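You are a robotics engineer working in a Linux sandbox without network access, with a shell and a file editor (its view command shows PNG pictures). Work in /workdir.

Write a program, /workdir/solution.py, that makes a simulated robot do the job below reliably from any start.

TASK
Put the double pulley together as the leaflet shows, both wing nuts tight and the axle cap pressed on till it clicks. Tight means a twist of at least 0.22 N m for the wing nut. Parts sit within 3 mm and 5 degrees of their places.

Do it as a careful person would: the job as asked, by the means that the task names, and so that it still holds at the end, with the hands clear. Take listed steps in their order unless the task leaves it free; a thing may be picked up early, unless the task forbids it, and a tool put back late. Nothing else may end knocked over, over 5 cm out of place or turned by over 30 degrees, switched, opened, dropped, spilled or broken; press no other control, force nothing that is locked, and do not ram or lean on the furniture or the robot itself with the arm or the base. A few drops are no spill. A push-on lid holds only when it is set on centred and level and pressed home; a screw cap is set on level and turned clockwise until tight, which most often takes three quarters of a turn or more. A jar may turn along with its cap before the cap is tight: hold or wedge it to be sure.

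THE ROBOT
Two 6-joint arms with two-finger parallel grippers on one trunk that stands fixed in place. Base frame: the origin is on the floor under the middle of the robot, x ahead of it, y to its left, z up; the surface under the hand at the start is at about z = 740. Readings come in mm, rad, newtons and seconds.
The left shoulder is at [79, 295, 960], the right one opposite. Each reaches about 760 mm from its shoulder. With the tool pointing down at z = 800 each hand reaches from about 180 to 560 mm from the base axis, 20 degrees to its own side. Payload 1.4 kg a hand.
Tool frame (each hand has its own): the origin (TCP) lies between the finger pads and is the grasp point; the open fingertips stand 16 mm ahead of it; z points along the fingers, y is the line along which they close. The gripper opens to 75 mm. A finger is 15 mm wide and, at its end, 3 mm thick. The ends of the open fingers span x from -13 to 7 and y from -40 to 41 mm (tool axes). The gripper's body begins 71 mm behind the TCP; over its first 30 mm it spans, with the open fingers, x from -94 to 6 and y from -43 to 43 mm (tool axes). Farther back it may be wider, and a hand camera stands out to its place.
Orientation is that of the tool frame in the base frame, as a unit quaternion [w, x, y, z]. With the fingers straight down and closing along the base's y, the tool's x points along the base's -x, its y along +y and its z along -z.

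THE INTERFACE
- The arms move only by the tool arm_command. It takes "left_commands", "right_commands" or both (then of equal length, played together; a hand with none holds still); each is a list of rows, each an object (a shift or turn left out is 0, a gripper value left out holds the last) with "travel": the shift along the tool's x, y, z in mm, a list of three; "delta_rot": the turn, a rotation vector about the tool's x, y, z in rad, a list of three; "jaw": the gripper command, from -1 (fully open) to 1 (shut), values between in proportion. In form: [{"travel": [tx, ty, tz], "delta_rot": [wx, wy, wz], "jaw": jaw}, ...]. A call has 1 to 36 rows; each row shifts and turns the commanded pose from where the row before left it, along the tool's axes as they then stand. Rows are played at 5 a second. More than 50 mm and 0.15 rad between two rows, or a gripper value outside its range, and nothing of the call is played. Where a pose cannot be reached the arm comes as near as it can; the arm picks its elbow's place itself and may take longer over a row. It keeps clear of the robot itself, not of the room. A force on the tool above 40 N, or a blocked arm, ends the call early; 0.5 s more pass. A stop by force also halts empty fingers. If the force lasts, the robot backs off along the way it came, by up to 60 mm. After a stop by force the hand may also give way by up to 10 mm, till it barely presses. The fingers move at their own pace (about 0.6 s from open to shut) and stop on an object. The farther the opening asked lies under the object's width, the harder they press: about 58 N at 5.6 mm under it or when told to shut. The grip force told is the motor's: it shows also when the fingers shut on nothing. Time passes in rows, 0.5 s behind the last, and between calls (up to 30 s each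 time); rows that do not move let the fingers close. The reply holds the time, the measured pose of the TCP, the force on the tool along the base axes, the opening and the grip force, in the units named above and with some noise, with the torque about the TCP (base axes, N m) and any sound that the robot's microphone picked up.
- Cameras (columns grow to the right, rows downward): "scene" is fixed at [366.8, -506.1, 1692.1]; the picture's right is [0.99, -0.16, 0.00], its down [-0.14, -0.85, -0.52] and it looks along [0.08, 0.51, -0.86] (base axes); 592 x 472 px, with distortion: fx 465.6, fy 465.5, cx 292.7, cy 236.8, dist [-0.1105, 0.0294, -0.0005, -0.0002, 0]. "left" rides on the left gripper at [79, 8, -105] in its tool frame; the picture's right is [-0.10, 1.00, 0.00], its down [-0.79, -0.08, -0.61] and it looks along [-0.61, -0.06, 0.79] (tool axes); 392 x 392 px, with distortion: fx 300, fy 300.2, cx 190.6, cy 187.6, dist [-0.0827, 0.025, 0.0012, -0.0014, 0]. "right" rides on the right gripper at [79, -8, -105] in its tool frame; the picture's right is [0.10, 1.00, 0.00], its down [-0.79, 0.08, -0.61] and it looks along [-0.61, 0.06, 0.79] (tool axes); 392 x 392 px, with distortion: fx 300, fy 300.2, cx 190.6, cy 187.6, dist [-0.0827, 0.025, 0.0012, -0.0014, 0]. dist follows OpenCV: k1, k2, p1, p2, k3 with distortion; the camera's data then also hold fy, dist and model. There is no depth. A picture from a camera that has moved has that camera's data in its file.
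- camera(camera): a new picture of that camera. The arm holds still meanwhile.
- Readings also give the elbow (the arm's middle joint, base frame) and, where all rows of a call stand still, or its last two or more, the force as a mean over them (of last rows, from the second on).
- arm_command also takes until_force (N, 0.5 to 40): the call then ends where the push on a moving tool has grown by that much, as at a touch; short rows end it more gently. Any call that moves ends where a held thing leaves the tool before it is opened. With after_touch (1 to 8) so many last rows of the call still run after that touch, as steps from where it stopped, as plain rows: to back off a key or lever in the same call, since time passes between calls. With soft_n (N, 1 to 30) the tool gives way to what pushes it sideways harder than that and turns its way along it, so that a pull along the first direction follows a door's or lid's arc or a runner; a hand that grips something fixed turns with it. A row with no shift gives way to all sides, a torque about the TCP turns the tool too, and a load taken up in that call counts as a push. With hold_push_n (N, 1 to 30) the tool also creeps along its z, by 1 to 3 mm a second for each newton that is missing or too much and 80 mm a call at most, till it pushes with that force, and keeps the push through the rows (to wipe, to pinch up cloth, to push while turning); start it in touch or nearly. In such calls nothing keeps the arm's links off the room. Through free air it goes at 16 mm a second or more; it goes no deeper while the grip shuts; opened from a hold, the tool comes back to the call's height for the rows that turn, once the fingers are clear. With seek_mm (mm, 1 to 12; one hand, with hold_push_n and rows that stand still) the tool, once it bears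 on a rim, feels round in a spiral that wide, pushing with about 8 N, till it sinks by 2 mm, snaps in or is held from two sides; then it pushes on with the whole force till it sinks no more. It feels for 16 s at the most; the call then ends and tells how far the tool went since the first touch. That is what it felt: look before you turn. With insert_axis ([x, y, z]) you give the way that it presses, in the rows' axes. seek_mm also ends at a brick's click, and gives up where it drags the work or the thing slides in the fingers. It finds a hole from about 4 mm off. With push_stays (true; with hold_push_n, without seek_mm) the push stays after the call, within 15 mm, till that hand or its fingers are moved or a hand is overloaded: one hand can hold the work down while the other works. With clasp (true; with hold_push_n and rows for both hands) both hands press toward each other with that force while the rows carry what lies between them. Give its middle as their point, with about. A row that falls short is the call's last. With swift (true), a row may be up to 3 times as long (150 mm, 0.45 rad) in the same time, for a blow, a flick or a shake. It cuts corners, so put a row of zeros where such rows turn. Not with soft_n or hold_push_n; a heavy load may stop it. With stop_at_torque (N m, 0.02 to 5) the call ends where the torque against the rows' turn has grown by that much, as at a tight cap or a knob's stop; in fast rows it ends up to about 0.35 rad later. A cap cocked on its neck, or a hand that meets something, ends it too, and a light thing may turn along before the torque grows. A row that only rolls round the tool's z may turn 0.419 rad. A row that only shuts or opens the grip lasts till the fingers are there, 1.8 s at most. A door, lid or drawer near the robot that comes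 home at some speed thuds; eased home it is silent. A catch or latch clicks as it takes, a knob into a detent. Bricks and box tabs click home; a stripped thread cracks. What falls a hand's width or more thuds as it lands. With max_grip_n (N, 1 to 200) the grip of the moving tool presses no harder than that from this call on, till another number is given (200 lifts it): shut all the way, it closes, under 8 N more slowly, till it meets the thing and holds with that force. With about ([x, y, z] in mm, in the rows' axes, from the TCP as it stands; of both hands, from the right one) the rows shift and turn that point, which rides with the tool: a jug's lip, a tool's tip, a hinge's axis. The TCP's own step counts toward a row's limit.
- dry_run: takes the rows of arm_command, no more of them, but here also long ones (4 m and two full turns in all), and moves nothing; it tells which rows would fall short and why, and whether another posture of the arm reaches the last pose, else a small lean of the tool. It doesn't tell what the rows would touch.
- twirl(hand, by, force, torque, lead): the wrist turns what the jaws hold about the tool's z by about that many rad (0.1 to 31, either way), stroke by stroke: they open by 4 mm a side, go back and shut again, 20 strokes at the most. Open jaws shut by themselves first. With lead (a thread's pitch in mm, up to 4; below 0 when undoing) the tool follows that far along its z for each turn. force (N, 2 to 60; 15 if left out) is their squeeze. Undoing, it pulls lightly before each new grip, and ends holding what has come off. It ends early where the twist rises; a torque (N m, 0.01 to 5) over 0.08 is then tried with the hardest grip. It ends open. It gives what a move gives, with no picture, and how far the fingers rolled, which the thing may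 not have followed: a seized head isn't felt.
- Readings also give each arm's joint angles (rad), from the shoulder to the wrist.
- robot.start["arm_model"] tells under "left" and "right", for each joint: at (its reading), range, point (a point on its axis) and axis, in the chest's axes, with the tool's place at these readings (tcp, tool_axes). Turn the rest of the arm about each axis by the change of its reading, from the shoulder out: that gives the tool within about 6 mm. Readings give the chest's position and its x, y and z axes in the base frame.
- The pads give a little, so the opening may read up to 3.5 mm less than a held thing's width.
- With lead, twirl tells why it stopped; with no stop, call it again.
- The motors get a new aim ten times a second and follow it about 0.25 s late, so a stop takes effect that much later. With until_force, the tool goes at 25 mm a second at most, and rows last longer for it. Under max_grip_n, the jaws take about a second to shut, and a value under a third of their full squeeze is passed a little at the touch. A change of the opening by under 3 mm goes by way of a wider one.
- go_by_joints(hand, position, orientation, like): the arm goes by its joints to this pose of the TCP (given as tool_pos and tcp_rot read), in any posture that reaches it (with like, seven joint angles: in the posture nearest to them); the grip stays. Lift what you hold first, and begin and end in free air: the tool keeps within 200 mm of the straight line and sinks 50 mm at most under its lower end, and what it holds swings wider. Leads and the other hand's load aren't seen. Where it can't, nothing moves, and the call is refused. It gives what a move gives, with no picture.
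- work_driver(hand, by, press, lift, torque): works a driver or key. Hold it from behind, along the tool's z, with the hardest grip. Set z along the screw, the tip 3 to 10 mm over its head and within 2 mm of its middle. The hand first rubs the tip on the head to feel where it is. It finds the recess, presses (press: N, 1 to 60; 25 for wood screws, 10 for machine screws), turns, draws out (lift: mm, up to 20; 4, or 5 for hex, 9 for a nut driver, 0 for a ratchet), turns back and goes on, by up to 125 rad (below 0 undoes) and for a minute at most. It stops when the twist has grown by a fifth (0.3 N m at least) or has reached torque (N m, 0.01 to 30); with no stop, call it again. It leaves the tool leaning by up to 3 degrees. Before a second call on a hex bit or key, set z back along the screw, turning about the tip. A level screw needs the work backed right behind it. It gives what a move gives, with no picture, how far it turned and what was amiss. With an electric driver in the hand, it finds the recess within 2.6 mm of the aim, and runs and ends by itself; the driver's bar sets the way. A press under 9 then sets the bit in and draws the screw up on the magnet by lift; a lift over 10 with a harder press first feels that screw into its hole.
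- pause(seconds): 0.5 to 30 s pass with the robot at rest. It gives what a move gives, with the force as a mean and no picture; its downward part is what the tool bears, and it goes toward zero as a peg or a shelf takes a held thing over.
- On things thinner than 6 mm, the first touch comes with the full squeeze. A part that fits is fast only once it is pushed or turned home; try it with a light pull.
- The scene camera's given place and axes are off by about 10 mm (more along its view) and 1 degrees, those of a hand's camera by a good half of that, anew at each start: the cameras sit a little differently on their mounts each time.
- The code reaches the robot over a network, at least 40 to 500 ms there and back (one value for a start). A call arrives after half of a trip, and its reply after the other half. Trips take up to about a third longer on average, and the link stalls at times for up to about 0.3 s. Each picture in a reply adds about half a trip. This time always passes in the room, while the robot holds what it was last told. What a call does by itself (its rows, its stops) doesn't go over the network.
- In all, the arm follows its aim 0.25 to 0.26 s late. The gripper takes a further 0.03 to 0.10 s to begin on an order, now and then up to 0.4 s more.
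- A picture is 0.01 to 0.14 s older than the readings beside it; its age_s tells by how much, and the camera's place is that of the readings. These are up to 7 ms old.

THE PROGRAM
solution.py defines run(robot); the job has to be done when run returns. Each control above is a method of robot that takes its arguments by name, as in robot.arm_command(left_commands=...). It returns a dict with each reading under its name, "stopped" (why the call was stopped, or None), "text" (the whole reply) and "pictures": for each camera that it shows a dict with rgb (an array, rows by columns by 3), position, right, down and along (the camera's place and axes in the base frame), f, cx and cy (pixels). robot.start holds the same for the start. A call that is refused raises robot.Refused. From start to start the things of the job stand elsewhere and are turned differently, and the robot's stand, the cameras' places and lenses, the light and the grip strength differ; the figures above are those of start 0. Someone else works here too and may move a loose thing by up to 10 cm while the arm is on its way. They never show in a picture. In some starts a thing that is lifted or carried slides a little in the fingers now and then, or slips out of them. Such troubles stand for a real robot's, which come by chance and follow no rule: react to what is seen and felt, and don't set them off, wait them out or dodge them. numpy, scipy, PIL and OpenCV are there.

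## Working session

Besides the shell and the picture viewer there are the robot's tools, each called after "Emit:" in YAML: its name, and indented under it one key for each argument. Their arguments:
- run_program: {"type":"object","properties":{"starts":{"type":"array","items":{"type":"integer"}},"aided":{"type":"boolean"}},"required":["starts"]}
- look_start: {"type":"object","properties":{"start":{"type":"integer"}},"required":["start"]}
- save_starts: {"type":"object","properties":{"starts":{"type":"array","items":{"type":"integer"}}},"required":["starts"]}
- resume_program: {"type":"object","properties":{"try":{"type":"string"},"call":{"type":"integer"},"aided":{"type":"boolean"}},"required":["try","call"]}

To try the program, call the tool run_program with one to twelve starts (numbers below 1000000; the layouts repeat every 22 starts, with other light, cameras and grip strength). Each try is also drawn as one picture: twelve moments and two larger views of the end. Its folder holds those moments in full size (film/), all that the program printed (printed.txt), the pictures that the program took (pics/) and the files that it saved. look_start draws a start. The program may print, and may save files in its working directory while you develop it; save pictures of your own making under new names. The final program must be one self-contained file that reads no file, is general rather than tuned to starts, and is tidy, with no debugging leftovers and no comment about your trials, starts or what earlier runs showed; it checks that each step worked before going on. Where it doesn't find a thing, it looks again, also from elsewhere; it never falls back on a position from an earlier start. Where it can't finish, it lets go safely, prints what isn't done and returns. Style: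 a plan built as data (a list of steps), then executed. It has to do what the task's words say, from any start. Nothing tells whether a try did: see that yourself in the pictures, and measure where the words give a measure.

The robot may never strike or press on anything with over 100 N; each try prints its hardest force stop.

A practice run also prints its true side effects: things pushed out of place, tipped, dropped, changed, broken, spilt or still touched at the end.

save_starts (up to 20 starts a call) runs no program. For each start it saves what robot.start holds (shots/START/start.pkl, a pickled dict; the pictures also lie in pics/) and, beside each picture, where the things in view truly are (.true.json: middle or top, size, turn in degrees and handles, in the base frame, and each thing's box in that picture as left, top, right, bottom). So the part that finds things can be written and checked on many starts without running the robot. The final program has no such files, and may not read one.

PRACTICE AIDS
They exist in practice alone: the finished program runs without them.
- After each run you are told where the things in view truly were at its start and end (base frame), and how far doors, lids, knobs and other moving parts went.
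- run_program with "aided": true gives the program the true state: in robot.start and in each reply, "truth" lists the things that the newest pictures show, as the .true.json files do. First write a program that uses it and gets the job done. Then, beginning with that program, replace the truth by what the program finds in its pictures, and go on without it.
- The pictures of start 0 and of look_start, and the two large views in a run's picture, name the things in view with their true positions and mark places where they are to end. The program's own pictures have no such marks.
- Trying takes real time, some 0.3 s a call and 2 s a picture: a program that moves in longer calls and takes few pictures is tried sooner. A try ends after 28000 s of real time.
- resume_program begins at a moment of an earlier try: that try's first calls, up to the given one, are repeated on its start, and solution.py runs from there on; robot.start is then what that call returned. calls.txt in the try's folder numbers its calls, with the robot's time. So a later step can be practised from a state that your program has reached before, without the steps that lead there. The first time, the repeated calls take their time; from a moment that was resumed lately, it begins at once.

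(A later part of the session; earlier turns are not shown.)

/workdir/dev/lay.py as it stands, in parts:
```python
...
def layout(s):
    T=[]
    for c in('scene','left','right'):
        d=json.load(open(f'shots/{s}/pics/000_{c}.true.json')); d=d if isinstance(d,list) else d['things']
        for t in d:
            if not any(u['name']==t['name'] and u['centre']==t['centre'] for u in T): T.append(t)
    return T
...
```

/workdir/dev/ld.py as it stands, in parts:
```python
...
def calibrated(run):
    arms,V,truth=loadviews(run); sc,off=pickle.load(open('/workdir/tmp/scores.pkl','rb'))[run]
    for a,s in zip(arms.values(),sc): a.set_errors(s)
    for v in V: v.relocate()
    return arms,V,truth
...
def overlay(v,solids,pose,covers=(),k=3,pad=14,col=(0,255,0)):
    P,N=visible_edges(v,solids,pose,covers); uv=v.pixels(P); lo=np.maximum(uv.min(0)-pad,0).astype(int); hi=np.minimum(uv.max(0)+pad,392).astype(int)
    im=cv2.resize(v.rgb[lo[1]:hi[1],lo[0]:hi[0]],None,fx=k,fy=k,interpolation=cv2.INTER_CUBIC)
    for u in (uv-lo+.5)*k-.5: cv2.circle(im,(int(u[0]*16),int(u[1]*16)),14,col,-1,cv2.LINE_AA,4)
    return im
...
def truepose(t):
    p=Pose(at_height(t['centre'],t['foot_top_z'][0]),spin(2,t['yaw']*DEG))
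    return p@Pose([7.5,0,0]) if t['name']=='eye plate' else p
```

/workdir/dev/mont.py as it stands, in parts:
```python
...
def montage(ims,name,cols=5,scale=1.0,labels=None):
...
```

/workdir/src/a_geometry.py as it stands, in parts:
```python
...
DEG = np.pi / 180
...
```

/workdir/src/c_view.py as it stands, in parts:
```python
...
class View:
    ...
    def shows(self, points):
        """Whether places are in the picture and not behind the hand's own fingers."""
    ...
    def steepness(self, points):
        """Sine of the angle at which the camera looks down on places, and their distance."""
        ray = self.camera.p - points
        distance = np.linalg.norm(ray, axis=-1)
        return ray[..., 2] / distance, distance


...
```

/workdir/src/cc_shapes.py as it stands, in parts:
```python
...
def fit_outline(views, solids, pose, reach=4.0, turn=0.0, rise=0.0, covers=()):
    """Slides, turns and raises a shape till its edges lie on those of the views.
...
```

```bash
cd /workdir && cat src/c_view.py src/cc_shapes.py src/d_find.py
```

```text
# --------------------------------------------------------------------------- pictures

class View:
    """A picture of a hand's camera, with the means to go between pixels and places."""

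    def __init__(self, arm, picture, joints):
        self.arm, self.joints, self.opening = arm, joints, arm.opening
        self.rgb = np.asarray(picture["rgb"])
        self.focal = np.array([picture["f"], picture.get("fy", picture["f"])])
        self.centre = np.array([picture["cx"], picture["cy"]])
        self.distortion = np.array(picture.get("dist", np.zeros(5)), float)
        self.relocate()

    def relocate(self):
        self.tool = Pose(*self.arm.true_tool(self.joints))
        self.camera = self.tool @ self.arm.true_mount

    def pixels(self, points):
        seen = (np.asarray(points, float) - self.camera.p) @ self.camera.R
        x, y = np.moveaxis(np.clip(seen[..., :2] / np.maximum(seen[..., 2:], 1e-3), -1.5, 1.5), -1, 0)
        k1, k2, p1, p2, _ = self.distortion
        r = x * x + y * y
        radial = 1 + k1 * r + k2 * r * r
        return np.stack([x * radial + 2 * p1 * x * y + p2 * (r + 2 * x * x),
                         y * radial + 2 * p2 * x * y + p1 * (r + 2 * y * y)], -1) * self.focal + self.centre

    def sights(self, pixels):
        """Directions, in the camera's axes, in which these pixels look."""
        pixels = np.asarray(pixels, float)
        flat = cv2.undistortPoints(((pixels - self.centre) / self.focal).reshape(-1, 1, 2), np.eye(3), self.distortion)
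        return np.c_[flat[:, 0], np.ones(len(flat))].reshape(pixels.shape[:-1] + (3,))

    def lift(self, pixels, z):
        """Where the lines of sight through these pixels meet the level z."""
        rays = self.sights(pixels) @ self.camera.R.T
        return self.camera.p + rays * ((z - self.camera.p[2]) / rays[..., 2:])

    def sample(self, points):
        pixels = self.pixels(points).astype(np.float32)
        seen = cv2.remap(self.rgb.astype(np.float32), pixels.reshape(-1, pixels.shape[-2], 2), None,
                         cv2.INTER_CUBIC, borderMode=cv2.BORDER_REPLICATE)
        return seen.clip(0).reshape(pixels.shape[:-1] + (3,))

    def colours(self, points):
        """The picture's colours at these places, on a logarithmic scale."""
        return np.log(self.sample(points) + 8)

    def shows(self, points):
        """Whether places are in the picture and not behind the hand's own fingers."""
        pixels = self.pixels(points)
        inside = (pixels > 1).all(-1) & (pixels < np.array(self.rgb.shape[1::-1]) - 2).all(-1)
        eye = self.arm.true_mount.p
        x, y, z = np.moveaxis(self.tool.inverse()(points) - eye, -1, 0)
        x, z = np.minimum(x, -1e-3), np.maximum(z, 1e-3)
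        enter = (7.5 - eye[0]) / x
        leave = np.minimum((TIP + 0.5 - eye[2]) / z, (eye[0] - eye[2] + 22) / (z - x))
        depth = TIP - eye[2] - enter * z
        thickness = 4.5 + np.maximum(0.25 * depth, 0.5 * depth - 4)
        finger = ((enter < np.minimum(leave, 1)) & (np.abs(eye[1] + leave * y) > self.opening / 2 - 0.7)
                  & (np.abs(eye[1] + enter * y) < self.opening / 2 + thickness))
        return inside & ~finger & (depth < 72)

    def steepness(self, points):
        """Sine of the angle at which the camera looks down on places, and their distance."""
        ray = self.camera.p - points
        distance = np.linalg.norm(ray, axis=-1)
        return ray[..., 2] / distance, distance


def level_grid(centre, half, step=1.0):
    """Places on a level square; rows go along y, columns along x."""
    offsets = np.arange(-half, half + step / 2, step)
    return centre + np.stack([*np.meshgrid(offsets, offsets), np.zeros((len(offsets),) * 2)], -1)


# --------------------------------------------------------------------------- the parts' shapes

TABLE, TRAY_FLOOR, RAILS = 740.0, 744.0, 758.0
BORE, POST, POST_SPACING = 4.3, 4.0, 50.0        # radii of the holes and the posts
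POST_TOP = {-1: 52.0, 0: 47.0, 1: 52.0}


class Solid:
    """An upright prism over the hull of circles (x, radius) on the x axis, or such a hole."""

    def __init__(self, circles, bottom, top, hole=False):
        self.circles, self.bottom, self.top, self.hole = np.array(circles, float), bottom, top, hole
        x, radius = self.circles.T
        ways = direction(np.linspace(0, 2 * np.pi, 361))
        outermost = np.argmax(ways[:, :1] * x + radius, 1)
        rim = ways * radius[outermost, None] + np.outer(x[outermost], [1, 0, 0])
        along = np.r_[0, np.cumsum(np.linalg.norm(np.diff(rim, axis=0), axis=1))]
        stops = np.linspace(0, along[-1], int(4 * np.sqrt(along[-1])), endpoint=False)
        self.points = np.array([np.interp(stops, along, column) for column in rim.T]).T
        self.normals = direction(np.interp(stops, along, np.linspace(0, 2 * np.pi, 361)))

    def moved(self, x, z):
        return Solid(self.circles + [x, 0], self.bottom + z, self.top + z, self.hole)

    def edges(self, eye):
        """Points and level normals of the outline that is seen from the eye."""
        if self.hole:
            return self.points + self.top * UP, self.normals
        facing = np.sum(self.normals * (eye - self.points), 1) > 0
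        points = [self.points + self.top * UP, self.points[facing] + self.bottom * UP]
        normals = [self.normals, self.normals[facing]]
        heights = np.arange(self.bottom + 2, self.top - 1, 2.0)
        for index in np.flatnonzero(facing != np.roll(facing, 1)):
            points.append(self.points[index] + np.outer(heights, UP))
            normals.append(np.tile(self.normals[index], (len(heights), 1)))
        return np.concatenate(points), np.concatenate(normals)

    def hides(self, points, eye):
        hidden = np.zeros(len(points), bool)
        for z in [] if self.hole else np.linspace(self.bottom, self.top, 2 + int(self.top - self.bottom) // 4):
            crossing = points + (eye - points) * (z - points[:, 2:]) / (eye[2] - points[:, 2:])
            outside = crossing @ self.normals.T - np.sum(self.points * self.normals, 1)
            hidden |= (z >= points[:, 2]) & (outside.max(1) < -0.3)
        return hidden


def disc(radius, bottom, top, x=0.0, hole=False):
    return Solid([(x, radius)], bottom, top, hole)


PLATE = Solid([(-POST_SPACING, 14), (0, 29.5), (POST_SPACING, 14)], 0, 4)
PLATE_HOLES = [disc(BORE, 0, 4, post * POST_SPACING, hole=True) for post in (-1, 0, 1)]
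SHAPES = {
    "frame": [PLATE] + [disc(POST, 4, top - 0.6, post * POST_SPACING) for post, top in POST_TOP.items()],
    "cheek plate": [PLATE, *PLATE_HOLES],
    "eye plate": [PLATE, *PLATE_HOLES, disc(14, 0, 4, 74), disc(7.3, 0, 4, 74, hole=True),
                  disc(21, 0, 4, -82), disc(13, 0, 4, -82, hole=True)],
    "spacer": [disc(8, 0, 14), disc(BORE, 0, 14, hole=True)],
    "wheel": [disc(26, 0, 13), disc(BORE, 0, 13, hole=True)],
    "wing nut": [disc(7.5, 0, 11), disc(4, 0, 11, hole=True),
                 Solid([(-17, 1.7), (-10, 1.7)], 10, 19), Solid([(10, 1.7), (17, 1.7)], 10, 19)],
    "cap": [disc(9, 0, 12)],
}


def visible_edges(view, solids, pose, covers):
    """The edges of solids at a pose that a view shows; covers are other (solids, pose) in the way."""
    eye = pose.inverse()(view.camera.p)
    edges = [solid.edges(eye) for solid in solids]
    points = pose(np.concatenate([points for points, _ in edges]))
    normals = np.concatenate([normals for _, normals in edges]) @ pose.R.T
    seen = view.shows(points)
    for others, other_pose in [(solids, pose), *covers]:
        to_other = other_pose.inverse()
        for solid in others:
            seen[seen] = ~solid.hides(to_other(points[seen]), to_other(view.camera.p))
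    return points[seen], normals[seen]


def edge_strength(view, points, normals, offsets):
    """How much of an edge the picture has at each offset across each edge point, from 0 to 1."""
    colours = view.sample(points[:, None] + normals[:, None] * offsets[:, None])
    blur = 0.3 / (offsets[1] - offsets[0])
    slope = np.linalg.norm(ndimage.gaussian_filter1d(colours, blur, axis=1, order=1), axis=-1) * blur
    slope /= ndimage.gaussian_filter1d(colours.mean(-1), 5 * blur, axis=1) + 25
    return slope / (ndimage.maximum_filter1d(slope, int(12 * blur), axis=1) + 0.04)


def fit_outline(views, solids, pose, reach=4.0, turn=0.0, rise=0.0, covers=()):
    """Slides, turns and raises a shape till its edges lie on those of the views.

    Returns the pose and the mean strength of the edges there.
    """
    size = max(np.abs(solid.points).max() for solid in solids)
    middle = pose(UP * max(solid.top for solid in solids) / 2)
    ray = (views[0].camera.p - middle) / (views[0].camera.p - middle)[2]
    step, span = 0.1, 1.5 * reach + size * turn + 3
    offsets = np.arange(-span, span, step)
    strengths, effects = [np.zeros((1, len(offsets)))], [np.zeros((1, 4))]
    for view in views:
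        points, normals = visible_edges(view, solids, pose, covers)
        if len(points):
            strengths.append(edge_strength(view, points, normals, offsets))
            sight = (view.camera.p - points) / (view.camera.p - points)[:, 2:]
            effects.append(np.c_[normals[:, :2], np.cross(points - pose.p, normals)[:, 2] / size,
                                 np.sum(normals * (ray - sight), 1)])
    strengths, effects = np.concatenate(strengths), np.concatenate(effects)
    limits, best = np.array([reach, reach, turn * size, rise]), np.zeros(4)
    rows = np.arange(len(effects))
    for pitch, extent in (([0.5, 0.5, 0.6, 1.5], limits), ([0.2, 0.2, 0.2, 0.5], [0.6, 0.6, 0.6, 1.5]),
                          ([0.05, 0.05, 0.07, 0.2], [0.2, 0.2, 0.21, 0.6])):
        ranges = [np.arange(-round(e / p), round(e / p) + 1) * p * (limit > 0) for p, e, limit in zip(pitch, extent, limits)]
        trials = best + np.stack(np.meshgrid(*map(np.unique, ranges)), -1).reshape(-1, 4)
        scores = np.concatenate([
            strengths[rows, np.rint((part @ effects.T + span) / step).astype(int).clip(0, len(offsets) - 1)].mean(1)
            for part in np.array_split(trials, len(trials) // 2000 + 1)])
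        best = trials[np.argmax(scores)]
    return Pose(pose.p + at_height(best, 0) + best[3] * ray, spin(2, best[2] / size) @ pose.R), scores.max()


# --------------------------------------------------------------------------- finding things

BORE_LEVEL = 756.0              # about the height of the holes of parts that lie about
AROUND = direction(np.arange(32) * np.pi / 16)


def survey_grid(view):
    """A level grid over what a view sees of the table, and where on it the view is good."""
    grid = level_grid(at_height(view.lift([view.centre[0], 110], BORE_LEVEL), BORE_LEVEL), 260)
    steep, distance = view.steepness(grid)
    return grid, view.shows(grid) & (steep > 0.45) & (distance < 400)


def ring_offsets(radius, count=12):
    return np.round(radius * direction(np.arange(count) * 2 * np.pi / count)[:, 1::-1]).astype(int)


def peaks(score, least, spacing=9):
    return map(tuple, np.argwhere((score == ndimage.maximum_filter(score, spacing)) & (score > least)))


def centre_bore(view, place):
    """Centres on a dark hole. Gives its place, its radius and how far from round it is."""
    radii = np.arange(1.5, 6.6, 0.1)
    shape = np.c_[AROUND[:, :2], np.ones(len(AROUND))]
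    place, spoke = np.array(place, float), np.arange(len(AROUND))
    for _ in range(4):
        light = np.exp(view.colours(place + AROUND[:, None] * radii[:, None]).max(-1))
        half = (light[:, :8].mean() + light[:, 38:48].mean(1)) / 2
        index = np.argmax(light > half[:, None], 1).clip(1)
        before, after = light[spoke, index - 1], light[spoke, index]
        edge = radii[index - 1] + 0.1 * np.clip((half - before) / (after - before + 1e-6), 0, 1)
        fit = np.linalg.lstsq(shape, edge, rcond=None)[0]
        place[:2] += fit[:2]
    return place, fit[2], np.std(edge - shape @ fit)


@dataclass
class Sighting:
    """A part's hole (the cap's top) in one view."""
    view: View
    kind: str
    pixel: np.ndarray

    def place(self, z=None):
        return self.view.lift(self.pixel, BORE_LEVEL if z is None else z)


def bores_in(view):
    grid, good = survey_grid(view)
    light = view.colours(grid).max(-1)
    sharp = cv2.GaussianBlur(light, (0, 0), 0.7)
    rim = np.min([np.roll(sharp, offset, (0, 1)) for offset in ring_offsets(6)], 0)
    score = (rim - cv2.GaussianBlur(light, (0, 0), 1.2)) * ndimage.binary_erosion(good, iterations=7)
    found = []
    for at in peaks(score, 0.35):
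        place, radius, unround = centre_bore(view, grid[at])
        if unround < 0.35 and 2.9 < radius < 5.1:
            found.append(Sighting(view, "bore", view.pixels(place)))
    return found


def groups_of(sightings, gate):
    """Sorts sightings into groups that each show one thing."""
    groups, middles = [], []
    for sighting in sorted(sightings, key=lambda s: s.view.steepness(s.place())[1]):
        place = sighting.place()
        distances = [apart(place, np.mean(middle, 0)) for middle in middles]
        if distances and min(distances) < gate:
            groups[np.argmin(distances)].append(sighting)
            middles[np.argmin(distances)].append(place)
        else:
            groups.append([sighting])
            middles.append([place])
    return groups
```

```bash
cd /workdir && cat src/e_calibrate.py dev/wrap.py dev/e4.py dev/ld.py dev/g2.py dev/lay.py
```

```text
# --------------------------------------------------------------------------- calibration

SWING_PLAY = 0.1 * DEG          # backlash of the first joint, which the readings do not show


def fingertip_sights(views):
    """The directions in which a camera sees its hand's two open fingertips."""
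    light = np.percentile([view.rgb.mean(2) for view in views], 75, axis=0).astype(np.float32)
    view, found = views[0], []
    for guess in view.pixels(view.tool(OPEN_TIPS)):
        left, top = (guess - [35, 40]).astype(int)
        patch = cv2.resize(light[top:top + 95, left:left + 70], None, fx=4, fy=4, interpolation=cv2.INTER_CUBIC)
        labels, _ = ndimage.label(patch < (np.percentile(patch, 5) + np.median(patch[:60])) / 2)
        rows, columns = np.nonzero(labels == np.bincount(labels[-1][labels[-1] > 0]).argmax())
        end = rows[12]
        found.append([left + (columns[rows < end + 8].mean() - 1.5) / 4, top + (end - 1.5) / 4])
    return view.sights(found)


def misses(points, sights):
    """Picture errors, in pixels, of points that are given in a camera's axes."""
    return 300 * (points[:, :2] / points[:, 2:] - sights[:, :2])


def calibrate_camera(arm, tips):
    def residuals(scores):
        arm.set_errors(scores)
        return np.r_[scores, misses(arm.true_mount.inverse()(OPEN_TIPS), tips).ravel() / 0.3]
    arm.set_errors(least_squares(residuals, arm.scores, rounds=3))


def calibrate_wrist(arm, sightings):
    """Tries zero points for the wrist's joints, and keeps those at which the views agree best."""
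    joints = np.array([s.view.joints for s in sightings])
    rays = np.array([s.view.sights(s.pixel) for s in sightings]) @ arm.true_mount.R.T
    kinds = np.array([s.kind for s in sightings])

    def agreement(wrist):
        arm.set_errors(np.r_[arm.scores[:3], wrist, arm.scores[6:]])
        place, axes = arm.true_tool(joints)
        eye, ray = place + axes @ arm.true_mount.p, np.einsum("nij,nj->ni", axes, rays)
        spots = eye + ray * (BORE_LEVEL - eye[:, 2:]) / ray[:, 2:]
        return np.sum(np.exp(-(apart(spots[:, None], spots) / 10) ** 2) * (kinds[:, None] == kinds))

    steps = np.linspace(-2.5, 2.5, 13)
    agreement(max(np.stack(np.meshgrid(steps, steps, steps), -1).reshape(-1, 3), key=agreement))


def adjust(arms, tips, groups, heights):
    """Bundle adjustment of both arms' errors and of the places of the groups of sightings.

    heights holds an expected height and its spread for each group. Returns the places.
    """
    views = list({id(s.view): s.view for group in groups for s in group}.values())
    expected, spread = np.array(heights).T
    data = []
    for arm in arms:
        own = [(index, s) for index, group in enumerate(groups) for s in group if s.view.arm is arm]
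        data.append((arm, np.array([index for index, _ in own], int),
                     np.array([views.index(s.view) for _, s in own], int),
                     np.array([s.view.joints for _, s in own]).reshape(-1, 6),
                     np.array([s.view.sights(s.pixel) for _, s in own]).reshape(-1, 3)))
    cuts = np.cumsum([ERROR_COUNT, ERROR_COUNT, len(views)])

    def errors(x):
        *scores, play, places = np.split(x, cuts)
        seen, others = [], [*scores, play, (places[2::3] - expected) / spread]
        for own_scores, (arm, thing, view, joints, sights) in zip(scores, data):
            arm.set_errors(own_scores)
            tool, axes = arm.true_tool(joints + np.outer(play[view], [SWING_PLAY, 0, 0, 0, 0, 0]))
            to_camera = arm.true_mount.inverse()
            seen.append(misses(to_camera(np.einsum("ni,nij->nj", places.reshape(-1, 3)[thing] - tool, axes)), sights))
            others.append(misses(to_camera(OPEN_TIPS), tips[arm.name]).ravel() / 0.3)
        return np.concatenate(seen), np.concatenate(others)

    def residuals(x):
        seen, others = errors(x)
        return np.r_[(seen * weights[:, None]).ravel(), others]

    x = np.r_[arms[0].scores, arms[1].scores, np.zeros(len(views)),
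              np.ravel([np.median([s.place(z) for s in group], 0) for group, z in zip(groups, expected)])]
    for scale in (12, 6, 3, 1.5, 1, 1):
        weights = 2 / np.hypot(1, np.linalg.norm(errors(x)[0], axis=1) / scale)
        x = least_squares(residuals, x)
    adjust.last = np.linalg.norm(errors(x)[0], axis=1)
    return x[cuts[-1]:].reshape(-1, 3)


# ---- development wrapper
import pickle, time, os, sys, traceback
np.set_printoptions(precision=2, suppress=True, linewidth=220)
class Logged:
    def __init__(s, robot):
        s.r = robot; s.start = robot.start; s.Refused = robot.Refused; s.n = 0
        s.f = open('log.pkl', 'wb'); pickle.dump(('start', None, robot.start), s.f); s.truth = robot.start.get('truth'); s.time = 0
    def __getattr__(s, name):
        def call(**k):
            r = getattr(s.r, name)(**k); s.n += 1; s.truth = r.get('truth', s.truth); s.time = r.get('time', s.time)
            pickle.dump((name, k, r), s.f); s.f.flush(); return r
        return call
SURVEY = [(-20,290,900,0,0,0),(-25,470,900,0,25,0),(-3,470,900,0,25,0),(19,470,900,0,25,0),(41,470,900,0,25,0),
 (50,430,880,85,0,0),(28,450,860,85,0,0),(6,430,890,85,0,0),(-16,450,860,85,0,0),(-30,420,880,0,0,0),(-8,470,850,-85,0,0),(14,430,890,-85,0,0),(36,470,850,-85,0,0),(58,430,890,-85,0,0),
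 (55,290,900,0,0,0),(18,290,900,0,0,0),(10,500,830,0,40,0),(25,540,860,70,20,0),(0,540,860,-70,20,0)]
def run(robot):
    robot = Logged(robot); arms = [Arm(robot, n) for n in ('left', 'right')]
    for a in arms: a.park()
    for a in arms:
        for az, r, z, rel, lean, _ in SURVEY:
            az = -az*DEG*a.side; P = Pose(at_height(a.base + r*direction(az), z), attitude(az - rel*DEG*a.side, lean*DEG, az))
            a.go(P); a.wait(); a.look()
        a.park()
import sys,glob,pickle,json,os
sys.path.insert(0,'/workdir/dev')
for _f in sorted(glob.glob('/workdir/src/*.py')): exec(compile(open(_f).read(),_f,'exec'))
from mont import montage
np.set_printoptions(precision=2,suppress=True,linewidth=220)
def readlog(run):
    L=[]
    with open(f'/workdir/runs/{run}/log.pkl','rb') as f:
        while True:
            try: L.append(pickle.load(f))
            except EOFError: return L
class Fake:
    def __init__(s,start): s.start=start
    def camera(s,camera): return s.next
def loadviews(run):
    L=readlog(run); r=Fake(L[0][2]); arms={n:Arm(r,n) for n in('left','right')}; V=[]; truth=list(L[0][2].get('truth',[]))
    for i,(n,k,x) in enumerate(L[1:]):
        for t in x.get('truth',[]):
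            if not any(u['name']==t['name'] and u['centre']==t['centre'] for u in truth): truth.append(t)
        if n=='camera':
            if k['camera']=='scene': continue
            r.next=x; v=arms[k['camera']].look(); v.call=i+1; v.truth=x.get('truth'); V.append(v)
        elif 'left_tool_pos' in x:
            for a in arms.values(): a.reply=x
    return arms,V,truth
def marks(truth):
    M=[]
    for t in truth:
        c=np.array(t['centre']); foot,top=t['foot_top_z']; u=direction(t['yaw']*DEG); n=t['name']
        if n=='brass spacer': M.append(('spacer',at_height(c,top)))
        if n=='pulley wheel': M.append(('wheel',at_height(c,top)))
        if n=='wing nut': M.append(('nut',at_height(c,foot+11)))
        if n=='axle cap': M.append(('cap',at_height(c,top)))
        if n=='cheek plate': M+=[('cheek',at_height(c+s*u,top)) for s in(-50,0,50)]
        if n=='eye plate': M+=[('eye',at_height(c+(s+7.5)*u,top)) for s in(-50,0,50)]+[('ring',at_height(c+81.5*u,top))]
    return M
RUNS=[os.path.basename(p) for p in sorted(glob.glob('/workdir/runs/007_*'))]
def calibrated(run):
    arms,V,truth=loadviews(run); sc,off=pickle.load(open('/workdir/tmp/scores.pkl','rb'))[run]
    for a,s in zip(arms.values(),sc): a.set_errors(s)
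    for v in V: v.relocate()
    return arms,V,truth
def rgbat(v,P): return np.exp(v.colours(P))-8
def overlay(v,solids,pose,covers=(),k=3,pad=14,col=(0,255,0)):
    P,N=visible_edges(v,solids,pose,covers); uv=v.pixels(P); lo=np.maximum(uv.min(0)-pad,0).astype(int); hi=np.minimum(uv.max(0)+pad,392).astype(int)
    im=cv2.resize(v.rgb[lo[1]:hi[1],lo[0]:hi[0]],None,fx=k,fy=k,interpolation=cv2.INTER_CUBIC)
    for u in (uv-lo+.5)*k-.5: cv2.circle(im,(int(u[0]*16),int(u[1]*16)),14,col,-1,cv2.LINE_AA,4)
    return im
KIND={'pulley frame':'frame','brass spacer':'spacer','pulley wheel':'wheel','axle cap':'cap','wing nut':'wing nut','eye plate':'eye plate','cheek plate':'cheek plate'}
def truepose(t):
    p=Pose(at_height(t['centre'],t['foot_top_z'][0]),spin(2,t['yaw']*DEG))
    return p@Pose([7.5,0,0]) if t['name']=='eye plate' else p
exec(open('/workdir/dev/ld.py').read())
import time
res={}
for run in RUNS:
    arms,V,truth=loadviews(run); M=marks(truth); P=np.array([m[1] for m in M]); t=time.time(); A=list(arms.values()); tips={}; S=[]
    for a in A:
        W=[v for v in V if v.arm is a]; tips[a.name]=fingertip_sights(W); calibrate_camera(a,tips[a.name])
        for v in W: v.relocate()
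        s=[x for v in W for x in bores_in(v)]; calibrate_wrist(a,s)
        for v in W: v.relocate()
    S=[x for v in V for x in bores_in(v)]
    for gate in(20,6):
        G=groups_of(S,gate); X=adjust(A,tips,G,[(757,4)]*len(G))
        for v in V: v.relocate()
    k=[apart(P,x).argmin() for x in X]; E=X-P[k]; good=np.array([len(g)>2 for g in G])
    print(run,'%.0fs'%(time.time()-t),[sum(s.view.arm is a for s in S) for a in A],len(G),sum(m[0] not in('cap','ring') for m in M),'px',np.percentile(adjust.last,[50,90]),'err',E[good].mean(0),E[good].std(0),[np.degrees(a.errors['zero']) for a in A],[len(g) for g in G])
    # with true landmarks
    res[run]=([a.scores for a in A],E[good].mean(0))
pickle.dump(res,open('tmp/scores.pkl','wb'))
import json,glob,numpy as np,cv2
def layout(s):
    T=[]
    for c in('scene','left','right'):
        d=json.load(open(f'shots/{s}/pics/000_{c}.true.json')); d=d if isinstance(d,list) else d['things']
        for t in d:
            if not any(u['name']==t['name'] and u['centre']==t['centre'] for u in T): T.append(t)
    return T
if __name__=='__main__':
    ims=[]
    col={'pulley frame':(255,0,0),'cheek plate':(255,100,100),'eye plate':(90,90,90),'brass spacer':(200,150,0),'pulley wheel':(0,160,0),'wing nut':(0,0,255),'axle cap':(0,0,0)}
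    for s in list(range(22))+[22,23]:
        im=np.full((300,450,3),255,np.uint8); f=lambda p:(int((600-p[1])*0.375),int((900-p[0])*0.375))
        for sg in(1,-1):
            for r in(490,600): cv2.circle(im,f((60,300*sg)),int(r*0.375),(200,200,255),1)
        cv2.circle(im,f((330,0)),3,(255,0,255),-1)
        for t in layout(s):
            a=np.radians(t['yaw']); u=np.array([np.cos(a),np.sin(a)])*t['size'][0]/2; v=np.array([-np.sin(a),np.cos(a)])*t['size'][1]/2; c=np.array(t['centre'][:2])
            cv2.polylines(im,[np.array([f(c+u+v),f(c+u-v),f(c-u-v),f(c-u+v)])],True,col.get(t['name'],(150,150,150)),2 if t['name'] in col else 1)
        cv2.putText(im,str(s),(5,20),0,0.6,(0,0,0),1); cv2.rectangle(im,(0,0),(449,299),(0,0,0)); ims.append(im)
    import sys; sys.path.insert(0,'dev'); from mont import montage
    montage(ims,'tmp/a.png',cols=4)
```

View /workdir/start0/pics/000_scene.png

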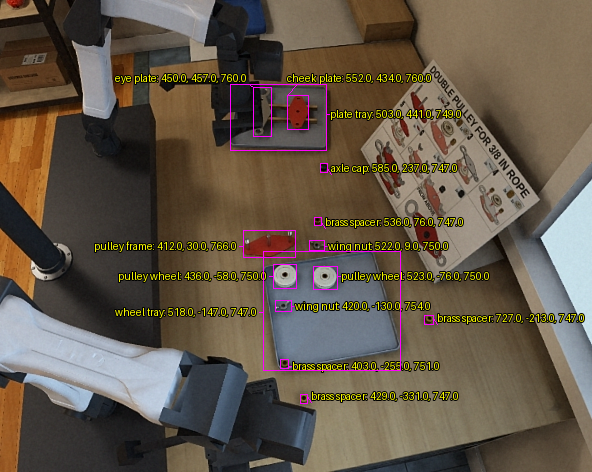

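View /workdir/tmp/leaf.png

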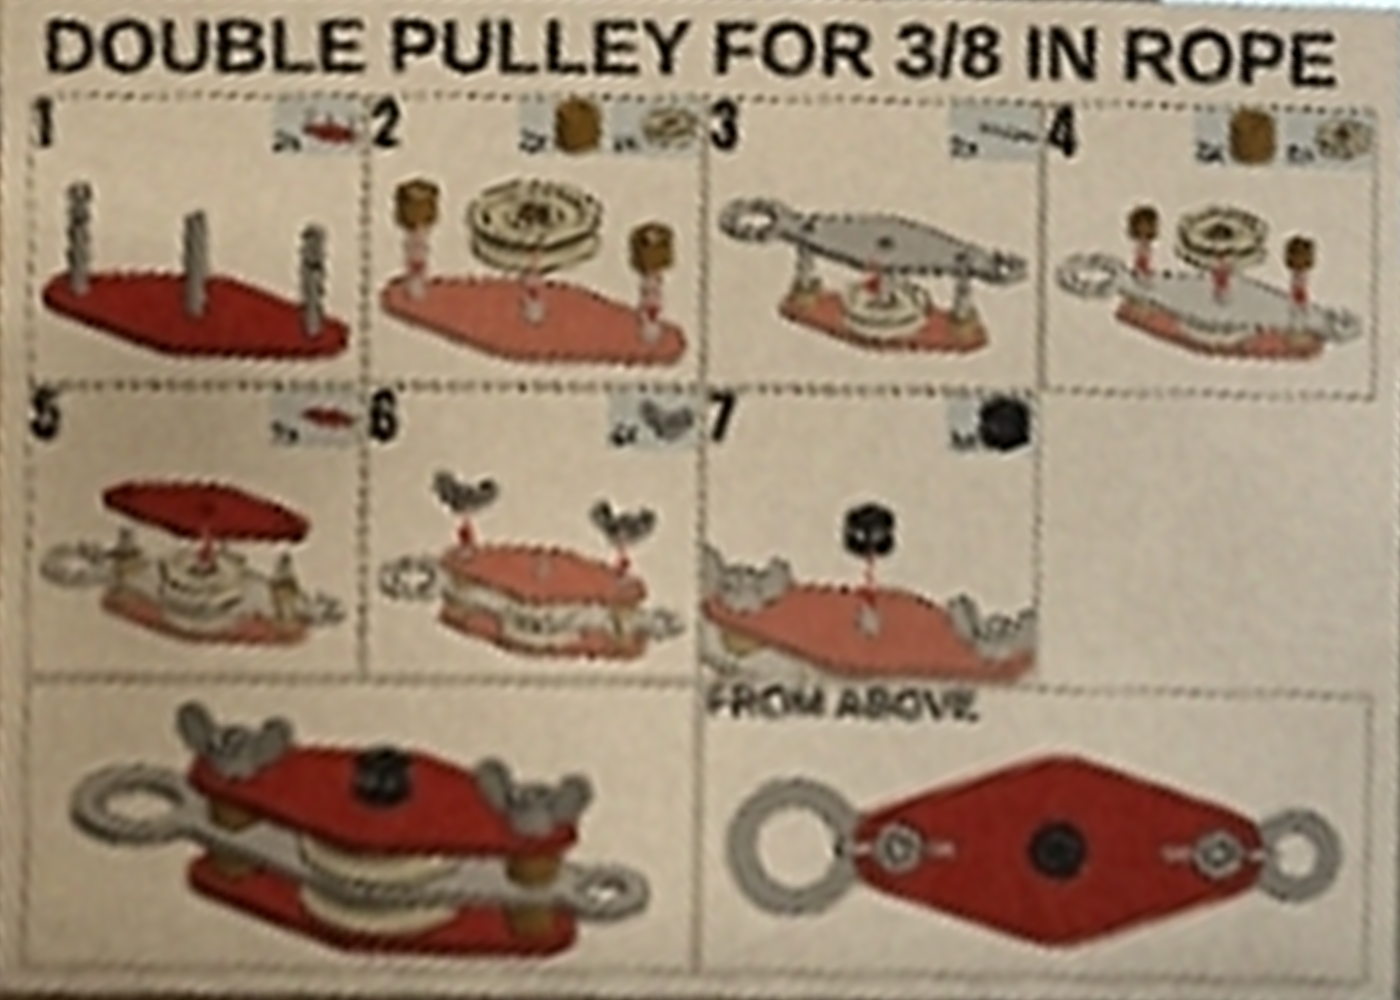

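```bash
cd /workdir && python dev/lay.py && python - <<'E'
import sys; sys.path.insert(0,'dev')
from lay import layout
for t in layout(1): print(t)
E
cat dev/g3.py dev/mont.py
```

```text
{'name': 'pulley frame', 'centre': [430.0, 90.0, 766.0], 'size': [128.0, 59.0, 52.0], 'yaw': -16.0, 'tilt': 0, 'foot_top_z': [740.0, 792.0], 'box': [228, 208, 279, 254]}
{'name': 'pulley wheel', 'centre': [360.0, -68.0, 746.0], 'size': [52.0, 52.0, 13.0], 'yaw': 76.0, 'tilt': 0, 'foot_top_z': [740.0, 753.0], 'box': [286, 287, 312, 313]}
{'name': 'cheek plate', 'centre': [566.0, 342.0, 760.0], 'size': [128.0, 59.0, 4.0], 'yaw': -69.0, 'tilt': 0, 'foot_top_z': [758.0, 762.0], 'box': [194, 114, 224, 136]}
{'name': 'eye plate', 'centre': [467.0, 305.0, 760.0], 'size': [191.0, 59.0, 4.0], 'yaw': -69.0, 'tilt': 0, 'foot_top_z': [758.0, 762.0], 'box': [150, 154, 225, 179]}
{'name': 'brass spacer', 'centre': [426.0, -8.0, 747.0], 'size': [16.0, 16.0, 14.0], 'yaw': -149.0, 'tilt': 0, 'foot_top_z': [740.0, 754.0], 'box': [288, 253, 295, 263]}
{'name': 'brass spacer', 'centre': [526.0, -82.0, 747.0], 'size': [16.0, 16.0, 14.0], 'yaw': 0.0, 'tilt': 0, 'foot_top_z': [740.0, 754.0], 'box': [344, 234, 351, 244]}
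{'name': 'pulley wheel', 'centre': [468.0, -173.0, 750.0], 'size': [52.0, 52.0, 13.0], 'yaw': 87.0, 'tilt': 0, 'foot_top_z': [744.0, 757.0], 'box': [358, 270, 385, 297]}
{'name': 'brass spacer', 'centre': [420.0, -83.0, 747.0], 'size': [16.0, 16.0, 14.0], 'yaw': 114.0, 'tilt': 0, 'foot_top_z': [740.0, 754.0], 'box': [317, 276, 325, 285]}
{'name': 'brass spacer', 'centre': [404.0, -260.0, 751.0], 'size': [16.0, 16.0, 14.0], 'yaw': -174.0, 'tilt': 0, 'foot_top_z': [744.0, 758.0], 'box': [389, 329, 398, 339]}
{'name': 'wing nut', 'centre': [632.0, -40.0, 750.0], 'size': [38.0, 16.0, 20.0], 'yaw': -44.0, 'tilt': 0, 'foot_top_z': [740.0, 760.0], 'box': [348, 186, 365, 195]}
{'name': 'wing nut', 'centre': [507.0, -399.0, 750.0], 'size': [38.0, 16.0, 20.0], 'yaw': 8.0, 'tilt': 0, 'foot_top_z': [740.0, 760.0], 'box': [473, 319, 484, 337]}
{'name': 'axle cap', 'centre': [570.0, -182.0, 751.0], 'size': [18.0, 18.0, 15.0], 'yaw': -141.0, 'tilt': 0, 'foot_top_z': [744.0, 759.0], 'box': [395, 242, 404, 251]}
{'name': 'plate tray', 'centre': [520.0, 320.0, 749.0], 'size': [240.0, 260.0, 18.0], 'yaw': -69.0, 'tilt': 0, 'foot_top_z': [740.0, 758.0], 'box': [124, 94, 258, 210]}
{'name': 'wheel tray', 'centre': [518.0, -247.0, 747.0], 'size': [240.0, 260.0, 14.0], 'yaw': -90.0, 'tilt': 0, 'foot_top_z': [740.0, 754.0], 'box': [333, 206, 493, 370]}
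exec(open('/workdir/dev/ld.py').read())
out=[];miss=[]
for run in RUNS:
    arms,V,truth=calibrated(run); M=marks(truth); P=np.array([m[1] for m in M])
    for n,v in enumerate(V):
        hit=set()
        for s in bores_in(v):
            d=np.array([apart(s.place(p[2]),p) for p in P]); k=d.argmin(); X=s.place(P[k][2] if d[k]<6 else None); hit.add(k if d[k]<6 else -1)
            rings=np.array([v.colours(X+AROUND*rr) for rr in(1.5,5.2,6.3,10,12,14,20,32)])
            out.append(dict(run=run,n=n,h=v.arm.name,X=X,d=d[k],kind=M[k][0] if d[k]<6 else 'none',k=k,rings=rings,crop=rgbat(v,level_grid(X,24,0.75)),st=v.steepness(X)))
        for k,p in enumerate(P):
            st,ds=v.steepness(p)
            if k not in hit and st>0.47 and ds<390 and v.shows(p+8*AROUND).all(): miss.append(dict(kind=M[k][0],crop=rgbat(v,level_grid(p,24,0.75)),st=st,ds=ds))
pickle.dump((out,miss),open('tmp/bores.pkl','wb'))
import numpy as np, cv2
from PIL import Image
def montage(ims,name,cols=5,scale=1.0,labels=None):
    out=[]
    for i,im in enumerate(ims):
        im=np.ascontiguousarray(im)
        if im.ndim==2: im=np.dstack([im]*3)
        im=np.clip(im,0,255).astype(np.uint8)
        if scale!=1: im=cv2.resize(im,None,fx=scale,fy=scale,interpolation=cv2.INTER_CUBIC if scale>1 else cv2.INTER_AREA)
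        else: im=im.copy()
        if labels is not None: cv2.putText(im,str(labels[i]),(3,14),0,0.45,(0,255,255),1)
        out.append(im)
    h=max(o.shape[0] for o in out); w=max(o.shape[1] for o in out)
    rows=-(-len(out)//cols); M=np.zeros((rows*h,cols*w,3),np.uint8)
    for i,o in enumerate(out): M[i//cols*h:i//cols*h+o.shape[0],i%cols*w:i%cols*w+o.shape[1]]=o
    Image.fromarray(M).save(name)
```

View /workdir/tmp/a.png

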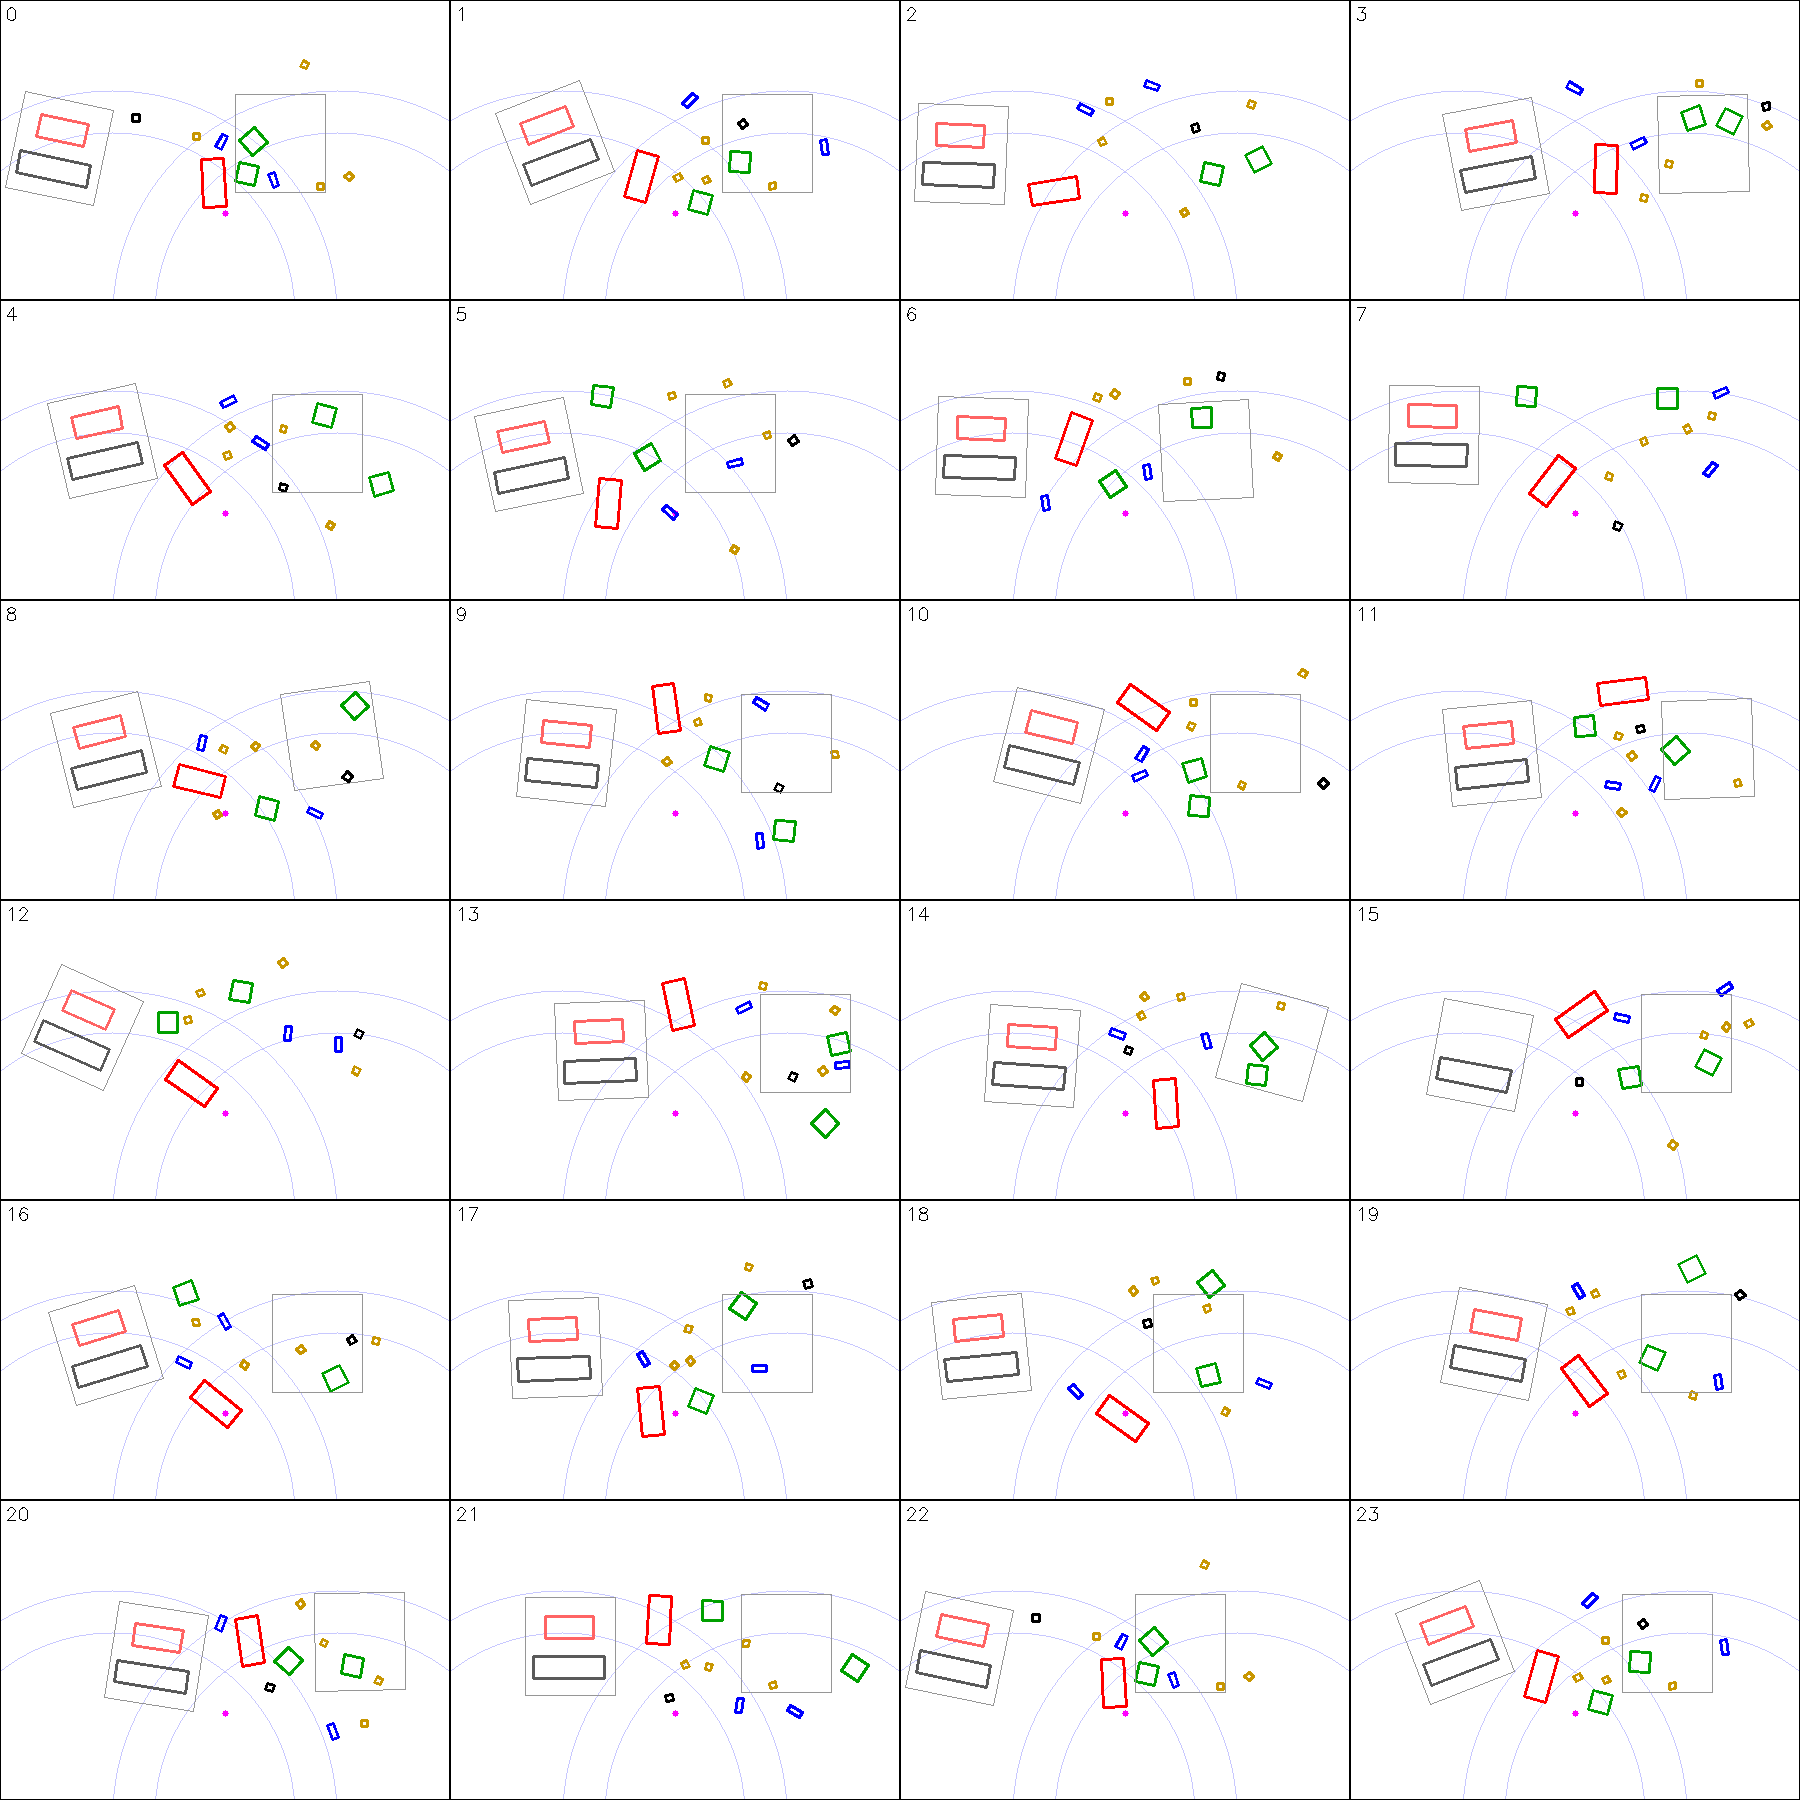

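```bash
cd /workdir && python - <<'E'
import sys; sys.path.insert(0,'dev')
from lay import layout
print([ (s,[t['yaw'] for t in layout(s) if t['name']=='pulley frame']) for s in range(24)])
exec(open('dev/ld.py').read())
arms,V,truth=calibrated('007_start2')
ims=[]
for name in('eye plate','cheek plate'):
    t=[t for t in truth if t['name']==name][0]; p=truepose(t)
    W=sorted([v for v in V if v.shows(p.p[None]).all()],key=lambda v:v.steepness(p.p)[1]/v.steepness(p.p)[0]**2)[:2]
    for v in W:
        q,s=fit_outline([v],SHAPES[name],p,5,4*DEG); print(name,q.p-p.p,np.degrees(q.yaw-p.yaw),s)
        ims.append(overlay(v,SHAPES[name],q,k=2.5,pad=30))
montage(ims,'tmp/b.png',cols=2)
E
```

```text
[(0, [-177.0]), (1, [-16.0]), (2, [-81.0]), (3, [-1.0]), (4, [36.0]), (5, [-5.0]), (6, [-19.0]), (7, [143.0]), (8, [76.0]), (9, [-172.0]), (10, [54.0]), (11, [97.0]), (12, [55.0]), (13, [12.0]), (14, [-176.0]), (15, [-55.0]), (16, [-130.0]), (17, [6.0]), (18, [54.0]), (19, [-143.0]), (20, [-171.0]), (21, [177.0]), (22, [-177.0]), (23, [-16.0])]
eye plate [-1.7   1.25  0.  ] 0.0 0.6261868719103711
eye plate [-1.85  1.05  0.  ] 0.0 0.5965796687429394
cheek plate [-2.2   1.45  0.  ] 0.1163820521359444 0.685455117682553
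cheek plate [-1.15 -1.3   0.  ] -0.3580986219567696 0.7170844705975179
```

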